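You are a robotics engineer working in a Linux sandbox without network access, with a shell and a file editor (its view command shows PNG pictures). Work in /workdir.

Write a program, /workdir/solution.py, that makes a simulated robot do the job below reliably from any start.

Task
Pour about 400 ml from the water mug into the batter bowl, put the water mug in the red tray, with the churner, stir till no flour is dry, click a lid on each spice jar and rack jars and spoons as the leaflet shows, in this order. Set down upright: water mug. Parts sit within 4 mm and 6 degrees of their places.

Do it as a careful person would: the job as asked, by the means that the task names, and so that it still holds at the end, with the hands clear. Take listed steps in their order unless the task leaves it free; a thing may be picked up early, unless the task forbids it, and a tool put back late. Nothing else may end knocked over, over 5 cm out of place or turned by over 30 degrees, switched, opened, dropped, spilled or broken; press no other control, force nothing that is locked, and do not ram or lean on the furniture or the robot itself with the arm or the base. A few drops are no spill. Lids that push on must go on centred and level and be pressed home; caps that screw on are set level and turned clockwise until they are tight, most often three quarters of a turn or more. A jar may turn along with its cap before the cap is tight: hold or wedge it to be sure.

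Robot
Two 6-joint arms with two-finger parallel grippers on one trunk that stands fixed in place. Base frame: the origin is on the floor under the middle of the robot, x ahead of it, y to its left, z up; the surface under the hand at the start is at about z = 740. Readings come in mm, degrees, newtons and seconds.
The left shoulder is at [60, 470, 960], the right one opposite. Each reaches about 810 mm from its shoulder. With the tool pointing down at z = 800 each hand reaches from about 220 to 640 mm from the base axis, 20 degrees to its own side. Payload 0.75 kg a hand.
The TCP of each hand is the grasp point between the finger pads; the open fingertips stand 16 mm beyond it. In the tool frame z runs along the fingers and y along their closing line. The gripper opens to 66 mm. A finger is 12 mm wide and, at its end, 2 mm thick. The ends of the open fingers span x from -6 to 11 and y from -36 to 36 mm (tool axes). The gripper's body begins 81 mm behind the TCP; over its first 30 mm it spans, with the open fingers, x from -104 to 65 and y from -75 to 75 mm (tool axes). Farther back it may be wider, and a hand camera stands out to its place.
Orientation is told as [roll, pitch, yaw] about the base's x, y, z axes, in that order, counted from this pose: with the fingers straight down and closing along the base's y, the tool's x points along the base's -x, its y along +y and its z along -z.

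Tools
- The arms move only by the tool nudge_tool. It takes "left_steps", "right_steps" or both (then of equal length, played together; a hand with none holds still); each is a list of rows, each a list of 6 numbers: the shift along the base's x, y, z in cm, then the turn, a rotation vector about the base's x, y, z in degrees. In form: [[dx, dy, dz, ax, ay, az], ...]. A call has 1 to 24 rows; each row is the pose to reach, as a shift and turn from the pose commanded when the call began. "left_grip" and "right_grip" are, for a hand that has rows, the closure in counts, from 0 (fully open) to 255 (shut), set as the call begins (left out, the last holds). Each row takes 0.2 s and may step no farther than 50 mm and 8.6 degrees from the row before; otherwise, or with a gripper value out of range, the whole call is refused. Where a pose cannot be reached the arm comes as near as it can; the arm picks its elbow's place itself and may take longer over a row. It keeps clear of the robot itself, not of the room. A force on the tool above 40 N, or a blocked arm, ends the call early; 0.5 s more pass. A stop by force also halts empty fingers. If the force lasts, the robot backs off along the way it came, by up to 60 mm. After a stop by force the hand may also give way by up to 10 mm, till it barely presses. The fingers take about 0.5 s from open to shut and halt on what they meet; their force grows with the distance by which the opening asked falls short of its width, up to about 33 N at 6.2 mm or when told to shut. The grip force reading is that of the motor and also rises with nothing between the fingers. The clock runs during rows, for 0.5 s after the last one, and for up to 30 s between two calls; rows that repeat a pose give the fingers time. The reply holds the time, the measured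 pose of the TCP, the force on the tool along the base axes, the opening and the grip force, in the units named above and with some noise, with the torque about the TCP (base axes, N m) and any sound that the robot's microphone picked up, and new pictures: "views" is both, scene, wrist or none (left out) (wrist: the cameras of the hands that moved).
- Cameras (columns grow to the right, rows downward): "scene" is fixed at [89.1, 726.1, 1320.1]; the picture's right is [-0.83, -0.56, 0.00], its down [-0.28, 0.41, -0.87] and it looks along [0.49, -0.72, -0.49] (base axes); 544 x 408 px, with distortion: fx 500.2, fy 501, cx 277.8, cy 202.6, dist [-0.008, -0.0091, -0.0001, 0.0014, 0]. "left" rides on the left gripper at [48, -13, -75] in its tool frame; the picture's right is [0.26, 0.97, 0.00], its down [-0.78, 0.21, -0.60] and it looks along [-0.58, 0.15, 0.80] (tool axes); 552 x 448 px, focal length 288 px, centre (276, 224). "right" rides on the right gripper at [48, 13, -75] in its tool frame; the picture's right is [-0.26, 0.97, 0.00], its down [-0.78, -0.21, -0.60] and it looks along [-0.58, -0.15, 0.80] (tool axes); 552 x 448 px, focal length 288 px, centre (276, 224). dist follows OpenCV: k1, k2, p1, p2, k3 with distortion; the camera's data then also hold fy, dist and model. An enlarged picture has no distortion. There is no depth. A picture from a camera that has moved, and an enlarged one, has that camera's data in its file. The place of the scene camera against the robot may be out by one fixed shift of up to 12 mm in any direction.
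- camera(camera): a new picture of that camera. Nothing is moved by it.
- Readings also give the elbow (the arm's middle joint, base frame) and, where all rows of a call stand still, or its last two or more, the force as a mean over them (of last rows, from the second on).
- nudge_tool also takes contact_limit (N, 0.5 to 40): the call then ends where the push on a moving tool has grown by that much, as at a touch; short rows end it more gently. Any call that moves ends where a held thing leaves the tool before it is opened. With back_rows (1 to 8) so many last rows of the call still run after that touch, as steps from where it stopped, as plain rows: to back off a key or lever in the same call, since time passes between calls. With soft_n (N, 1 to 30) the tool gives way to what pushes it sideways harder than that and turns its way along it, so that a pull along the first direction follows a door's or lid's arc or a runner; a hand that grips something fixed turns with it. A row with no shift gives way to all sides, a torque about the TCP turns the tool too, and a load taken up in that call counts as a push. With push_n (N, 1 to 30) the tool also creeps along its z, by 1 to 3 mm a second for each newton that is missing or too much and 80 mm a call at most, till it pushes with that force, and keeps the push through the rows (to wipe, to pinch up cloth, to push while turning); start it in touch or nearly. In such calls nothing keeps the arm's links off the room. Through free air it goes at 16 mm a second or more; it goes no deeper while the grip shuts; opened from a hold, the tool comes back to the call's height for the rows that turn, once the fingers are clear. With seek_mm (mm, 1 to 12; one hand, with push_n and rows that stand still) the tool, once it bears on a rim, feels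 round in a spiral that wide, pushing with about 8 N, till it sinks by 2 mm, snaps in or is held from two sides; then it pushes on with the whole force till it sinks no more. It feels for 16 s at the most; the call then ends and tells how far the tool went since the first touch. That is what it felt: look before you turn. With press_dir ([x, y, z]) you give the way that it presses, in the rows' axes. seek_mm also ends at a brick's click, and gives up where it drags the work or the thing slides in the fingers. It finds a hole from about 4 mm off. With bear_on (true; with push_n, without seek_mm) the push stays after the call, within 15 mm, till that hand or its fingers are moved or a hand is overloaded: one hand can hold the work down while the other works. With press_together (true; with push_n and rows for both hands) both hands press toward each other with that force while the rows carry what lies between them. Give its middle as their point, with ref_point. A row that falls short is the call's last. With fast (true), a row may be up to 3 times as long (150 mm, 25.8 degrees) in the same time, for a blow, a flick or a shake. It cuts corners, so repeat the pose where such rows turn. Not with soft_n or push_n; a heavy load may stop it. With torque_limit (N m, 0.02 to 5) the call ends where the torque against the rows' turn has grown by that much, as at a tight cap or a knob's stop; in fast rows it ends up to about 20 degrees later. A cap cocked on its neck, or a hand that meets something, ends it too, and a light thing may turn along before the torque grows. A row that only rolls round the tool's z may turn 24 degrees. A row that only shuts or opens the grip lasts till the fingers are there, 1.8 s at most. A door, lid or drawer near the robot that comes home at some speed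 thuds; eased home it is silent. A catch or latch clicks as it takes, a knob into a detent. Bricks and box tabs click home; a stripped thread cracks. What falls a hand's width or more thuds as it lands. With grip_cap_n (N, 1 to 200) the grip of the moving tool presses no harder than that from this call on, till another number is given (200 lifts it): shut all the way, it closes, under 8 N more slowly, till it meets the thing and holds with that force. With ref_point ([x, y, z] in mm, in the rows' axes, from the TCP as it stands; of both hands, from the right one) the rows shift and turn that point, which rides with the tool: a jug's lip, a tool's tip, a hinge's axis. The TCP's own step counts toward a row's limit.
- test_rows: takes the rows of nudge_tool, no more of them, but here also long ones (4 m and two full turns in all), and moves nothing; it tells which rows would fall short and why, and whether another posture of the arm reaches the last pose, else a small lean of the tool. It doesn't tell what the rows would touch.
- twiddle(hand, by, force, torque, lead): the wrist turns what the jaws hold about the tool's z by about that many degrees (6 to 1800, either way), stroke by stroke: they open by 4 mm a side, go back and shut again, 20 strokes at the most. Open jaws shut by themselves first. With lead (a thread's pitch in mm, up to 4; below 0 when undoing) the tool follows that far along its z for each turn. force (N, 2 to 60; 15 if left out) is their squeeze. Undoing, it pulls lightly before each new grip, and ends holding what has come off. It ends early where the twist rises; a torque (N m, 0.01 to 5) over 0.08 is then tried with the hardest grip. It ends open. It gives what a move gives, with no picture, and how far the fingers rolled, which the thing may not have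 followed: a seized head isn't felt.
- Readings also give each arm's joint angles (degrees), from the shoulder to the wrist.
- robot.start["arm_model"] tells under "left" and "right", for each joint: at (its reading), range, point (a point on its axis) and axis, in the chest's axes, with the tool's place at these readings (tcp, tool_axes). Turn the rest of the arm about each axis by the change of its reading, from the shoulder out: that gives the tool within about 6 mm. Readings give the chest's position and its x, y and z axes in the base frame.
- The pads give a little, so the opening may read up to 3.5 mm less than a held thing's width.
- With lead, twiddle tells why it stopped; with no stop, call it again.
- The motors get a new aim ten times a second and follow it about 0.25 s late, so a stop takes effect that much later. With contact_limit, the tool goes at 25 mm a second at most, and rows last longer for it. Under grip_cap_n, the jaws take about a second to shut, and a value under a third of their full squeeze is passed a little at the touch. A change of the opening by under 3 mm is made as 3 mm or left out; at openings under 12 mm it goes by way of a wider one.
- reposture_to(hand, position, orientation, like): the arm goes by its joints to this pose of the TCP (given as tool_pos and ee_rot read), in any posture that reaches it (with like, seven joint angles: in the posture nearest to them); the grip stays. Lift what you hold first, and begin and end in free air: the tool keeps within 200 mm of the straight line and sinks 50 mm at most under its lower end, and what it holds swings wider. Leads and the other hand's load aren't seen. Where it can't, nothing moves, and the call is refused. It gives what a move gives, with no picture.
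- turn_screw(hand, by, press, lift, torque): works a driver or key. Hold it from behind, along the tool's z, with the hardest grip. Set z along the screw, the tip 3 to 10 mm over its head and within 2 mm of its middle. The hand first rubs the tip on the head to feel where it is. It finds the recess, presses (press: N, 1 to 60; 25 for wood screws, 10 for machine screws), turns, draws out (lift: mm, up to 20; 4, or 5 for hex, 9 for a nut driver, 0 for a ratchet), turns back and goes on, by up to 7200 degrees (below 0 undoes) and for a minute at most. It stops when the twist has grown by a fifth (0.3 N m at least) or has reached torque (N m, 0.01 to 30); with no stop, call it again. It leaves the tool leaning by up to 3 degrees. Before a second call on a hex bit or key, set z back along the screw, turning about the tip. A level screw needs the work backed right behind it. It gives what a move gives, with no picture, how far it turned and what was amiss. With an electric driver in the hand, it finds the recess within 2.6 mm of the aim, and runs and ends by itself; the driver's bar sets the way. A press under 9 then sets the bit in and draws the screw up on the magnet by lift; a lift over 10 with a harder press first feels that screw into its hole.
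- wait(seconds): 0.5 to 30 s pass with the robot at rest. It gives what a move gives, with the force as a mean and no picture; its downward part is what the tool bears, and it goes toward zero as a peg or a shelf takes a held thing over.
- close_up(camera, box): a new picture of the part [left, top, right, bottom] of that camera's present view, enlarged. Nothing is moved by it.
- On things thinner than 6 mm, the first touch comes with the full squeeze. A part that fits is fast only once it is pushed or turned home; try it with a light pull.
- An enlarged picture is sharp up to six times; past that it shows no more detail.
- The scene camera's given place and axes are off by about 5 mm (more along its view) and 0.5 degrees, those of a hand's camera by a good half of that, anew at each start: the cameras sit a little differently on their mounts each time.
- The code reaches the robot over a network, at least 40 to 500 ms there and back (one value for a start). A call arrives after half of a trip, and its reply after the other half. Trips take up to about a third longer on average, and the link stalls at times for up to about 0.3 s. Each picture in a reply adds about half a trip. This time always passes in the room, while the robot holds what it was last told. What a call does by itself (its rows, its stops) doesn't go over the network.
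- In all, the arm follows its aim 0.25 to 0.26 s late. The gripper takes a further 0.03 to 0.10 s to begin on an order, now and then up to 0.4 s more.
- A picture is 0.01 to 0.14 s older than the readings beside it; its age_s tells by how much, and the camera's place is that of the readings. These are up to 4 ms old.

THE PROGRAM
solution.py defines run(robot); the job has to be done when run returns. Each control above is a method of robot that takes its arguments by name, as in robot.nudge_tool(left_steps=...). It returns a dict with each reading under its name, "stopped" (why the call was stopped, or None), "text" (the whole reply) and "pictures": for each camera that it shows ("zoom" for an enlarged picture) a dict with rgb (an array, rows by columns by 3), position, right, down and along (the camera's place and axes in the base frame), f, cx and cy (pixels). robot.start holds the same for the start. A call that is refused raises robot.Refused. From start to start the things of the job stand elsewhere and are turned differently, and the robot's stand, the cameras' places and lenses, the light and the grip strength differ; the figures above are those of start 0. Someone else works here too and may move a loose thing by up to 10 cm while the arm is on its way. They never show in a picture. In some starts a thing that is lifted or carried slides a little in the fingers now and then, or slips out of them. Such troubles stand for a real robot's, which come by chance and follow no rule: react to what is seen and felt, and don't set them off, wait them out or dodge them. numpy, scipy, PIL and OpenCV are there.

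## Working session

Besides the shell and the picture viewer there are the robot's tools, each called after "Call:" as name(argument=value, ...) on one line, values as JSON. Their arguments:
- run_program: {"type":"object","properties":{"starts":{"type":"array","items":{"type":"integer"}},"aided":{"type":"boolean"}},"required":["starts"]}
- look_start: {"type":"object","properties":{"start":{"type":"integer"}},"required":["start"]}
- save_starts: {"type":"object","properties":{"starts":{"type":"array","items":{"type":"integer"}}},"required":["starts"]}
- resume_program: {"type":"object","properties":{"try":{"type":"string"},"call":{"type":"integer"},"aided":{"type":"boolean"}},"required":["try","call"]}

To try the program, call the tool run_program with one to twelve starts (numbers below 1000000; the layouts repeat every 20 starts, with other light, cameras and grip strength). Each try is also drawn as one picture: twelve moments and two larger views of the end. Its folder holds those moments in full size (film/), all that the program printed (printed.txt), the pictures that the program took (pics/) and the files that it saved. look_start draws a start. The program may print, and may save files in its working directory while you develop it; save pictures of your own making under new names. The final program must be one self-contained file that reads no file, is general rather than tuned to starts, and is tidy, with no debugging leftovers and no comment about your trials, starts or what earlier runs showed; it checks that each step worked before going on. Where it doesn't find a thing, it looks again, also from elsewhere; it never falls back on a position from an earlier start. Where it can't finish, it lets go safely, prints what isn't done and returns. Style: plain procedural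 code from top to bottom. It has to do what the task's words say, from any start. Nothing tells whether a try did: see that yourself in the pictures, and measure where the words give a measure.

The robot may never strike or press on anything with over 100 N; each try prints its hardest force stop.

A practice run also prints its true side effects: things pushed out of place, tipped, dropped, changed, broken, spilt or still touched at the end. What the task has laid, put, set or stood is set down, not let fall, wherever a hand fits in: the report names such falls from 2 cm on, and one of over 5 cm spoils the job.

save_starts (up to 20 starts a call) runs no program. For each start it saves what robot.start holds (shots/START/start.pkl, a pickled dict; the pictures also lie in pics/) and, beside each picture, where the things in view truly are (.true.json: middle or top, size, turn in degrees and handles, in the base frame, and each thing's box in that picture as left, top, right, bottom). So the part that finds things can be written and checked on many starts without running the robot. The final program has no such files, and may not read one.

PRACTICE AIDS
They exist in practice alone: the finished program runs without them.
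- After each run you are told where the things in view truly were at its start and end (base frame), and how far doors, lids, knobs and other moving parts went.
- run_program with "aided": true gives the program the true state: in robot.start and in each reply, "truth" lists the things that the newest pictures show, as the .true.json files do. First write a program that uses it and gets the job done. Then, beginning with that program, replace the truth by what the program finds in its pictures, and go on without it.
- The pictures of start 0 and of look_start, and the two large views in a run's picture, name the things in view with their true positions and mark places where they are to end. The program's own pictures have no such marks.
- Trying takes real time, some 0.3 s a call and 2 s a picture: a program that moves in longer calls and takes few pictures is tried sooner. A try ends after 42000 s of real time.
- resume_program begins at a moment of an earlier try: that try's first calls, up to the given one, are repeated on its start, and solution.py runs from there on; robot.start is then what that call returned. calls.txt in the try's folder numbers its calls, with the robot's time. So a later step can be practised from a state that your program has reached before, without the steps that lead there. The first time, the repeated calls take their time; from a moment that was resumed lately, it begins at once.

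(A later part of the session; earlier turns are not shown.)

```bash
cd /workdir; ls; wc -l parts/*; cat exp/dry.py; cat tools/mk.sh
```

```text
dev_switch
exp
old3
old4
old5
old6
parts
pics
runs
shots
solution.py
start0
tools
view
   75 parts/a_head.py
  267 parts/b_arm.py
  179 parts/c_view.py
  448 parts/d_things.py
   72 parts/dbg.py
  310 parts/e_plan.py
  322 parts/f_hands.py
  224 parts/g_batter.py
  208 parts/h_spices.py
   68 parts/i_run.py
 2173 total
# dry variant: no water leaves the mug, the churner stays above the flour
SWITCH = open('/workdir/dev_switch').read()
class Abort(Exception): pass
_water_in_mug = water_in_mug
def tip_mug(stance, water, rest):
    hand = stance.hand; D('tip', water, tilt_keeping(water), tilt_keeping(rest), 'nearer', stance.nearer, state.arms[hand].q, rel(stance, pour_pose(stance, 0)[0]))
    take_view(hand); D(TR(the('mug'))); state.fake = 400
def water_in_mug(hand): return state.water - state.fake if hasattr(state, 'fake') else _water_in_mug(hand)
def swirl(hand):
    follow(hand, joint_path(hand, stir_poses(hand, [(56, a, 110) for a in np.arange(0, 720, 360 / 14)]), state.arms[hand].q), in_touch=True)
_dry = dry_flour
def dry_flour(hand): _dry(hand); return 0
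_recover = recover
def recover():
    if any(a.load is the('mug') for a in state.arms.values()) and 'stopped' in state.why: raise Abort()
    _recover()
_pr = print
def print(*a, **k):
    state.why = a[0]; _pr(*a, **k)
def mug_to_tray(): pass
_sit = stand_in_tray
def stand_in_tray(hand):
    try: _sit(hand)
    except Trouble as e:
        if state.arms[hand].load: raise Abort(str(e))
        D('!!! tray', e); state.troubled = True
#!/bin/bash
cd /workdir; cat parts/[a-z]_*.py parts/dbg.py "$@" > solution.py; python -c "import solution"
```

```bash
cd /workdir; cat parts/a_head.py parts/b_arm.py
```

```text
"""Pour, stir, close the spice jars and fill the rack.

Lengths are in mm and angles in degrees, in the robot's base frame.
"""
from itertools import islice, product
from types import SimpleNamespace as Record

import cv2
import numpy as np
from scipy.spatial.transform import Rotation

TABLE = 740.0
UP = np.array([0.0, 0.0, 1.0])

state = Record()


class Trouble(Exception):
    """A step did not work out."""


# ---------------------------------------------------------------- geometry

def rot_z(angle):
    c, s = np.cos(np.radians(angle)), np.sin(np.radians(angle))
    return np.array([[c, -s, 0], [s, c, 0], [0, 0, 1]])


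def rot_y(angle):
    c, s = np.cos(np.radians(angle)), np.sin(np.radians(angle))
    return np.array([[c, 0, s], [0, 1, 0], [-s, 0, c]])


def turn(vector):
    return Rotation.from_rotvec(vector, degrees=True).as_matrix()


def turn_vector(matrix):
    return Rotation.from_matrix(matrix).as_rotvec(degrees=True)


def heading(vector):
    return np.degrees(np.arctan2(vector[1], vector[0]))


def direction(angle):
    return rot_z(angle)[:, 0]


def wrap(angle, period=360):
    return (angle + period / 2) % period - period / 2


def length(vector):
    return np.linalg.norm(vector, axis=-1)


def unit(vector):
    return vector / np.maximum(length(vector), 1e-9)[..., None]


def at(place, height):
    """The point this high above the table over a place."""
    return np.array([place[0], place[1], TABLE + height])


def apart(a, b):
    return float(np.hypot(a[0] - b[0], a[1] - b[1]))


def slopes(function, x, step):
    """A function's value and its Jacobian by finite differences."""
    value = function(x)
    return value, np.array([(function(x + d) - value) / step for d in np.eye(len(x)) * step]).T


# -------------------------------------------------------------- kinematics

SHOULDER = {'left': np.array([60.0, 470, 960]), 'right': np.array([60.0, -470, 960])}
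SIDE = {'left': -1, 'right': 1}
OTHER = {'left': 'right', 'right': 'left'}
UPPER_ARM, ELBOW_BEND, FOREARM, HAND = 305.85, 11.227, 300.0, 199.8
JOINT_MIN = np.array([-170, -100, 19, -170, -100, -170])
JOINT_MAX = np.array([170, 67, 172, 170, 122, 170])
POINTING_DOWN = np.diag([-1.0, 1, -1])
FULL_GAP = 66.0


def tool_axes(azimuth, tilt=0, roll=0):
    """Tool axes: tilted from straight down toward the azimuth, then rolled about the fingers."""
    return rot_z(azimuth) @ rot_y(-tilt) @ POINTING_DOWN @ rot_z(roll)


def links(hand, q):
    """Elbow, wrist and tool axes of the nominal arm."""
    waist = rot_z(SIDE[hand] * q[0])
    elbow = SHOULDER[hand] + waist @ rot_y(q[1] + ELBOW_BEND)[:, 2] * UPPER_ARM
    forearm = waist @ rot_y(q[1] + q[2])
    axes = forearm @ rot_z(SIDE[hand] * q[3]) @ rot_y(q[4]) @ rot_z(SIDE[hand] * q[5])
    return elbow, elbow + forearm[:, 2] * FOREARM, axes


def nominal_pose(hand, q):
    _, wrist, axes = links(hand, q)
    return wrist + axes[:, 2] * HAND, axes


def nominal_joints(hand, point, axes, near):
    """Elbow-up joint angles for a pose, with the wrist nearest to `near`."""
    side = SIDE[hand]
    wrist = point - axes[:, 2] * HAND - SHOULDER[hand]
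    bend = np.arccos(np.clip((wrist @ wrist - UPPER_ARM ** 2 - FOREARM ** 2) / (2 * UPPER_ARM * FOREARM), -1, 1))
    lift = np.degrees(np.arctan2(np.hypot(wrist[0], wrist[1]), wrist[2])
                      - np.arctan2(FOREARM * np.sin(bend), UPPER_ARM + FOREARM * np.cos(bend)))
    bend = np.degrees(bend)
    m = (rot_z(heading(wrist)) @ rot_y(lift + bend)).T @ axes
    choices = [np.array([side * heading(wrist), lift - ELBOW_BEND, bend + ELBOW_BEND,
                         side * heading(s * m[:, 2]), s * np.degrees(np.arccos(np.clip(m[2, 2], -1, 1))),
                         side * heading([-s * m[2, 0], s * m[2, 1]])]) for s in (1, -1)]
    return min(choices, key=lambda q: abs(q[3] - near[3]))


def tool_pose(hand, q=None, errors=None):
    """Where the tool truly is. The errors: joint offsets, shift and tilt of the arm's base."""
    arm = state.arms[hand]
    errors = arm.errors if errors is None else errors
    point, axes = nominal_pose(hand, (arm.q if q is None else q) + errors[:6])
    tilt = turn([errors[9], errors[10], 0])
    return SHOULDER[hand] + errors[6:9] + tilt @ (point - SHOULDER[hand]), tilt @ axes


def joints_for(hand, point, axes, near=np.zeros(6)):
    """The joint readings at which the tool truly has this pose."""
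    errors = state.arms[hand].errors
    back = turn([errors[9], errors[10], 0]).T
    point = SHOULDER[hand] + back @ (point - SHOULDER[hand] - errors[6:9])
    return nominal_joints(hand, point, back @ axes, near) - errors[:6]


def within_limits(q):
    return bool(np.all(q > JOINT_MIN) and np.all(q < JOINT_MAX))


def azimuth_to(hand, place):
    return heading(np.asarray(place)[:2] - SHOULDER[hand][:2])


def nearer_hand(place):
    return min(SIDE, key=lambda hand: apart(SHOULDER[hand], place))


# ------------------------------------------------------------------ motion

JOINT_PLAY = np.array([0.15, 0.8, 0.35, 0.17, 0.3, 0.17])
JOINT_STIFFNESS = np.array([2.0, 5.5, 5.5, 1.5, 1.9, 1.0])  # N m per degree
JOINT_STILL = np.array([0.03, 0.08, 0.05, 0.07, 0.07, 0.2])


def sag(hand, q):
    """How far the shoulder and elbow give under the arm's own weight."""
    elbow, wrist, axes = links(hand, q)
    e, w, t = [(p - SHOULDER[hand]) @ direction(SIDE[hand] * q[0]) / 1000
               for p in (elbow, wrist, wrist + 90 * axes[:, 2])]
    beyond_elbow = 7.8 * 0.55 * (w - e) + 7.4 * (t - e)
    return np.array([0, 0.15 * (beyond_elbow + (7.8 * 1.7 + 7.4) * e), 0.06 * beyond_elbow, 0, 0, 0])


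def read_pose(reply, hand):
    axes = Rotation.from_euler('xyz', reply[hand + '_ee_rot'], degrees=True).as_matrix() @ POINTING_DOWN
    return np.array(reply[hand + '_tool_pos'], float), axes


def take_readings(reply):
    state.snaps += 'snap' in reply['text'].partition('heard')[2]
    for hand, arm in state.arms.items():
        arm.q = np.array(reply[hand + '_joint angles'], float)[[0, 1, 3, 4, 5, 6]]
        finer = nominal_joints(hand, *read_pose(reply, hand), arm.q)
        arm.q = np.where(abs(finer - arm.q) < 0.12, (finer + arm.q) / 2, arm.q)
        arm.gap = float(reply[hand + '_finger_gap'])
    return reply


def in_steps(poses):
    """The poses after the first, with more put in wherever a step is too long for one row."""
    steps = []
    for (point, axes), (next_point, next_axes) in zip(poses, poses[1:]):
        spin = turn_vector(next_axes @ axes.T)
        count = int(max(length(next_point - point) / 47, length(spin) / 8.2)) + 1
        steps += [(point + t * (next_point - point), turn(t * spin) @ axes) for t in np.arange(1, count + 1) / count]
    return steps


def command(hand, aims, gap=None, **options):
    """Send joint aims as rows, and the opening of the fingers with them."""
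    arm = state.arms[hand]
    poses = in_steps([arm.aim] + [nominal_pose(hand, q) for q in aims])
    if gap is not None:
        options[hand + '_grip'] = int(round(255 * (1 - np.clip(gap / FULL_GAP, 0, 1))))
    for first in range(0, len(poses), 24):
        (point, axes), part = arm.aim, poses[first:first + 24]
        options[hand + '_steps'] = [np.r_[(p - point) / 10, turn_vector(r @ axes.T)].tolist() for p, r in part]
        try:
            reply = take_readings(state.robot.nudge_tool(**options))
        except state.robot.Refused as refusal:
            raise Trouble('a move of the %s arm was refused: %s' % (hand, refusal))
        arm.aim = read_pose(reply, hand) if reply['stopped'] else part[-1]
        arm.aim_q = nominal_joints(hand, *arm.aim, arm.q)
        arm.adrift = arm.adrift or bool(reply['stopped']) or 'out of reach' in reply['text']
        if reply['stopped']:
            break
    return reply


def fix_aim(hand, point, axes):
    """Rows count from the last commanded pose, which a stop leaves unsure: command a known one."""
    arm = state.arms[hand]
    angles = Rotation.from_matrix(axes @ POINTING_DOWN).as_euler('xyz', degrees=True)
    try:
        take_readings(state.robot.reposture_to(hand=hand, position=point.tolist(), orientation=angles.tolist(),
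                                               like=np.insert(arm.q, 2, 0).tolist()))
    except state.robot.Refused:
        return
    arm.aim, arm.aim_q = (point, axes), nominal_joints(hand, point, axes, arm.q)
    arm.lag, arm.adrift = np.array([-JOINT_PLAY, JOINT_PLAY]), False


def follow(hand, path, in_touch=False, since=None):
    """Run through joint readings, leading each joint by the lag it shows in its direction of travel.

    That direction is judged from the present readings, or from `since` where a move is made in steps.
    """
    arm = state.arms[hand]
    for first in range(0, len(path), 23):
        start = anchor = arm.q if since is None else since
        aim, sense, aims = arm.aim_q, np.zeros(6), []
        for q in path[first:first + 23]:
            moves = abs(q - anchor) > JOINT_STILL
            sense = np.where(moves, np.sign(q - anchor), sense)
            anchor = np.where(moves, q, anchor)
            lead = np.where(sense > 0, arm.lag[1], arm.lag[0]) - sag(hand, q)
            aim = np.where(sense != 0, q + lead, aim)
            aims.append(aim)
        reply = command(hand, aims + [aim])
        if reply['stopped']:
            raise Trouble('the %s arm was stopped: %s' % (hand, reply['stopped']))
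        if not in_touch:
            miss = np.clip(q - arm.q, -0.8, 0.8) * (sense != 0)
            weight = np.where(abs(q - start) > 1, 0.5, 0.7)
            arm.lag += weight * miss * np.array([np.where(sense < 0, 1, 0.4), np.where(sense > 0, 1, 0.4)])
            play = np.clip((arm.lag[1] - arm.lag[0]) / 2, 0.6 * JOINT_PLAY, 1.6 * JOINT_PLAY)
            arm.lag = arm.lag.mean(0) + [-play, play]


def eased(count):
    t = np.arange(1, count + 1) / count
    return t * t * (3 - 2 * t)


def row_count(hand, path, speed):
    poses = [nominal_pose(hand, q) for q in path]
    way = sum(max(length(b[0] - a[0]) / 24, length(turn_vector(b[1] @ a[1].T)) / 4.2)
              for a, b in zip(poses, poses[1:]))
    return int(np.ceil(way / speed)) + 1


def swing(hand, goal, speed=1.0):
    """Move evenly in joint space."""
    start = state.arms[hand].q
    count = row_count(hand, np.linspace(start, goal, 7), speed)
    follow(hand, [start + t * (goal - start) for t in eased(count)])


def joint_path(hand, poses, near):
    """Joint readings for a run of tool poses, each next to the one before."""
    path = [near]
    for point, axes in poses:
        path.append(joints_for(hand, point, axes, path[-1]))
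    return path[1:]


def straight_path(hand, point, axes, shares):
    start, start_axes = tool_pose(hand)
    spin = turn_vector(axes @ start_axes.T)
    return joint_path(hand, [(start + t * (point - start), turn(t * spin) @ start_axes) for t in shares], state.arms[hand].q)


def slide(hand, point, axes, speed=1.0, in_touch=False):
    """Move the tool along a straight line, unless that would flip the wrist."""
    count = row_count(hand, straight_path(hand, point, axes, np.linspace(0, 1, 4)), speed)
    path = straight_path(hand, point, axes, eased(count))
    if abs(path[-1][3]) > 100:
        swing(hand, joints_for(hand, point, axes), speed)
    else:
        follow(hand, path, in_touch)


def step_to(hand, point, axes, in_touch=False, since=None):
    follow(hand, [joints_for(hand, point, axes, state.arms[hand].q)], in_touch, since)


def settle(hand, point, axes, across, height, offset=np.zeros(3)):
    """Correct until a point of the tool, given by its offset, is where this pose puts it. Sticky joints get more leeway."""
    for leeway in (1, 1, 1.2, 1.4, 1.7, 2, 2.3, 2.6):
        now, now_axes = tool_pose(hand)
        miss = now + now_axes @ offset - point - axes @ offset
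        if length(miss[:2]) < leeway * across and abs(miss[2]) < leeway * height:
            return
        step_to(hand, point, axes)


def set_gap(hand, gap):
    """Work the fingers, the arm at rest. Gives the opening they come to."""
    arm = state.arms[hand]
    command(hand, [arm.aim_q] * 4, gap=gap)
    return arm.gap


def bear_down(hand, force, rest):
    """Push straight down at the TCP, by aiming each joint beyond the aim `rest` that it had at the touch."""
    arm = state.arms[hand]
    levers = slopes(lambda q: nominal_pose(hand, q)[0], arm.q, 0.01)[1]
    goal = rest + np.degrees(levers.T @ (-force * UP)) / 1000 / JOINT_STIFFNESS
    command(hand, [arm.aim_q + t * (goal - arm.aim_q) for t in (0.3, 0.6, 0.85, 1, 1, 1)])


def start_arms(robot):
    state.robot, state.snaps = robot, 0
    state.arms = {hand: Record(errors=np.zeros(17), lag=np.array([-JOINT_PLAY, JOINT_PLAY]), load=None, adrift=True,
                               table_colour=np.array([-0.19, -0.13, 5.0])) for hand in SIDE}
    take_readings(robot.start)
    for hand, arm in state.arms.items():
        point, axes = read_pose(robot.start, hand)
        arm.lens = robot.start['pictures'][hand]
        arm.mount = (axes.T @ (arm.lens['position'] - point), axes.T @ camera_axes(arm.lens))
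        arm.aim, arm.aim_q = (point, axes), arm.q
        fix_aim(hand, point + 10 * UP, POINTING_DOWN)


def camera_axes(picture):
    u, _, v = np.linalg.svd(np.c_[picture['right'], picture['down'], picture['along']])
    return u @ v
```

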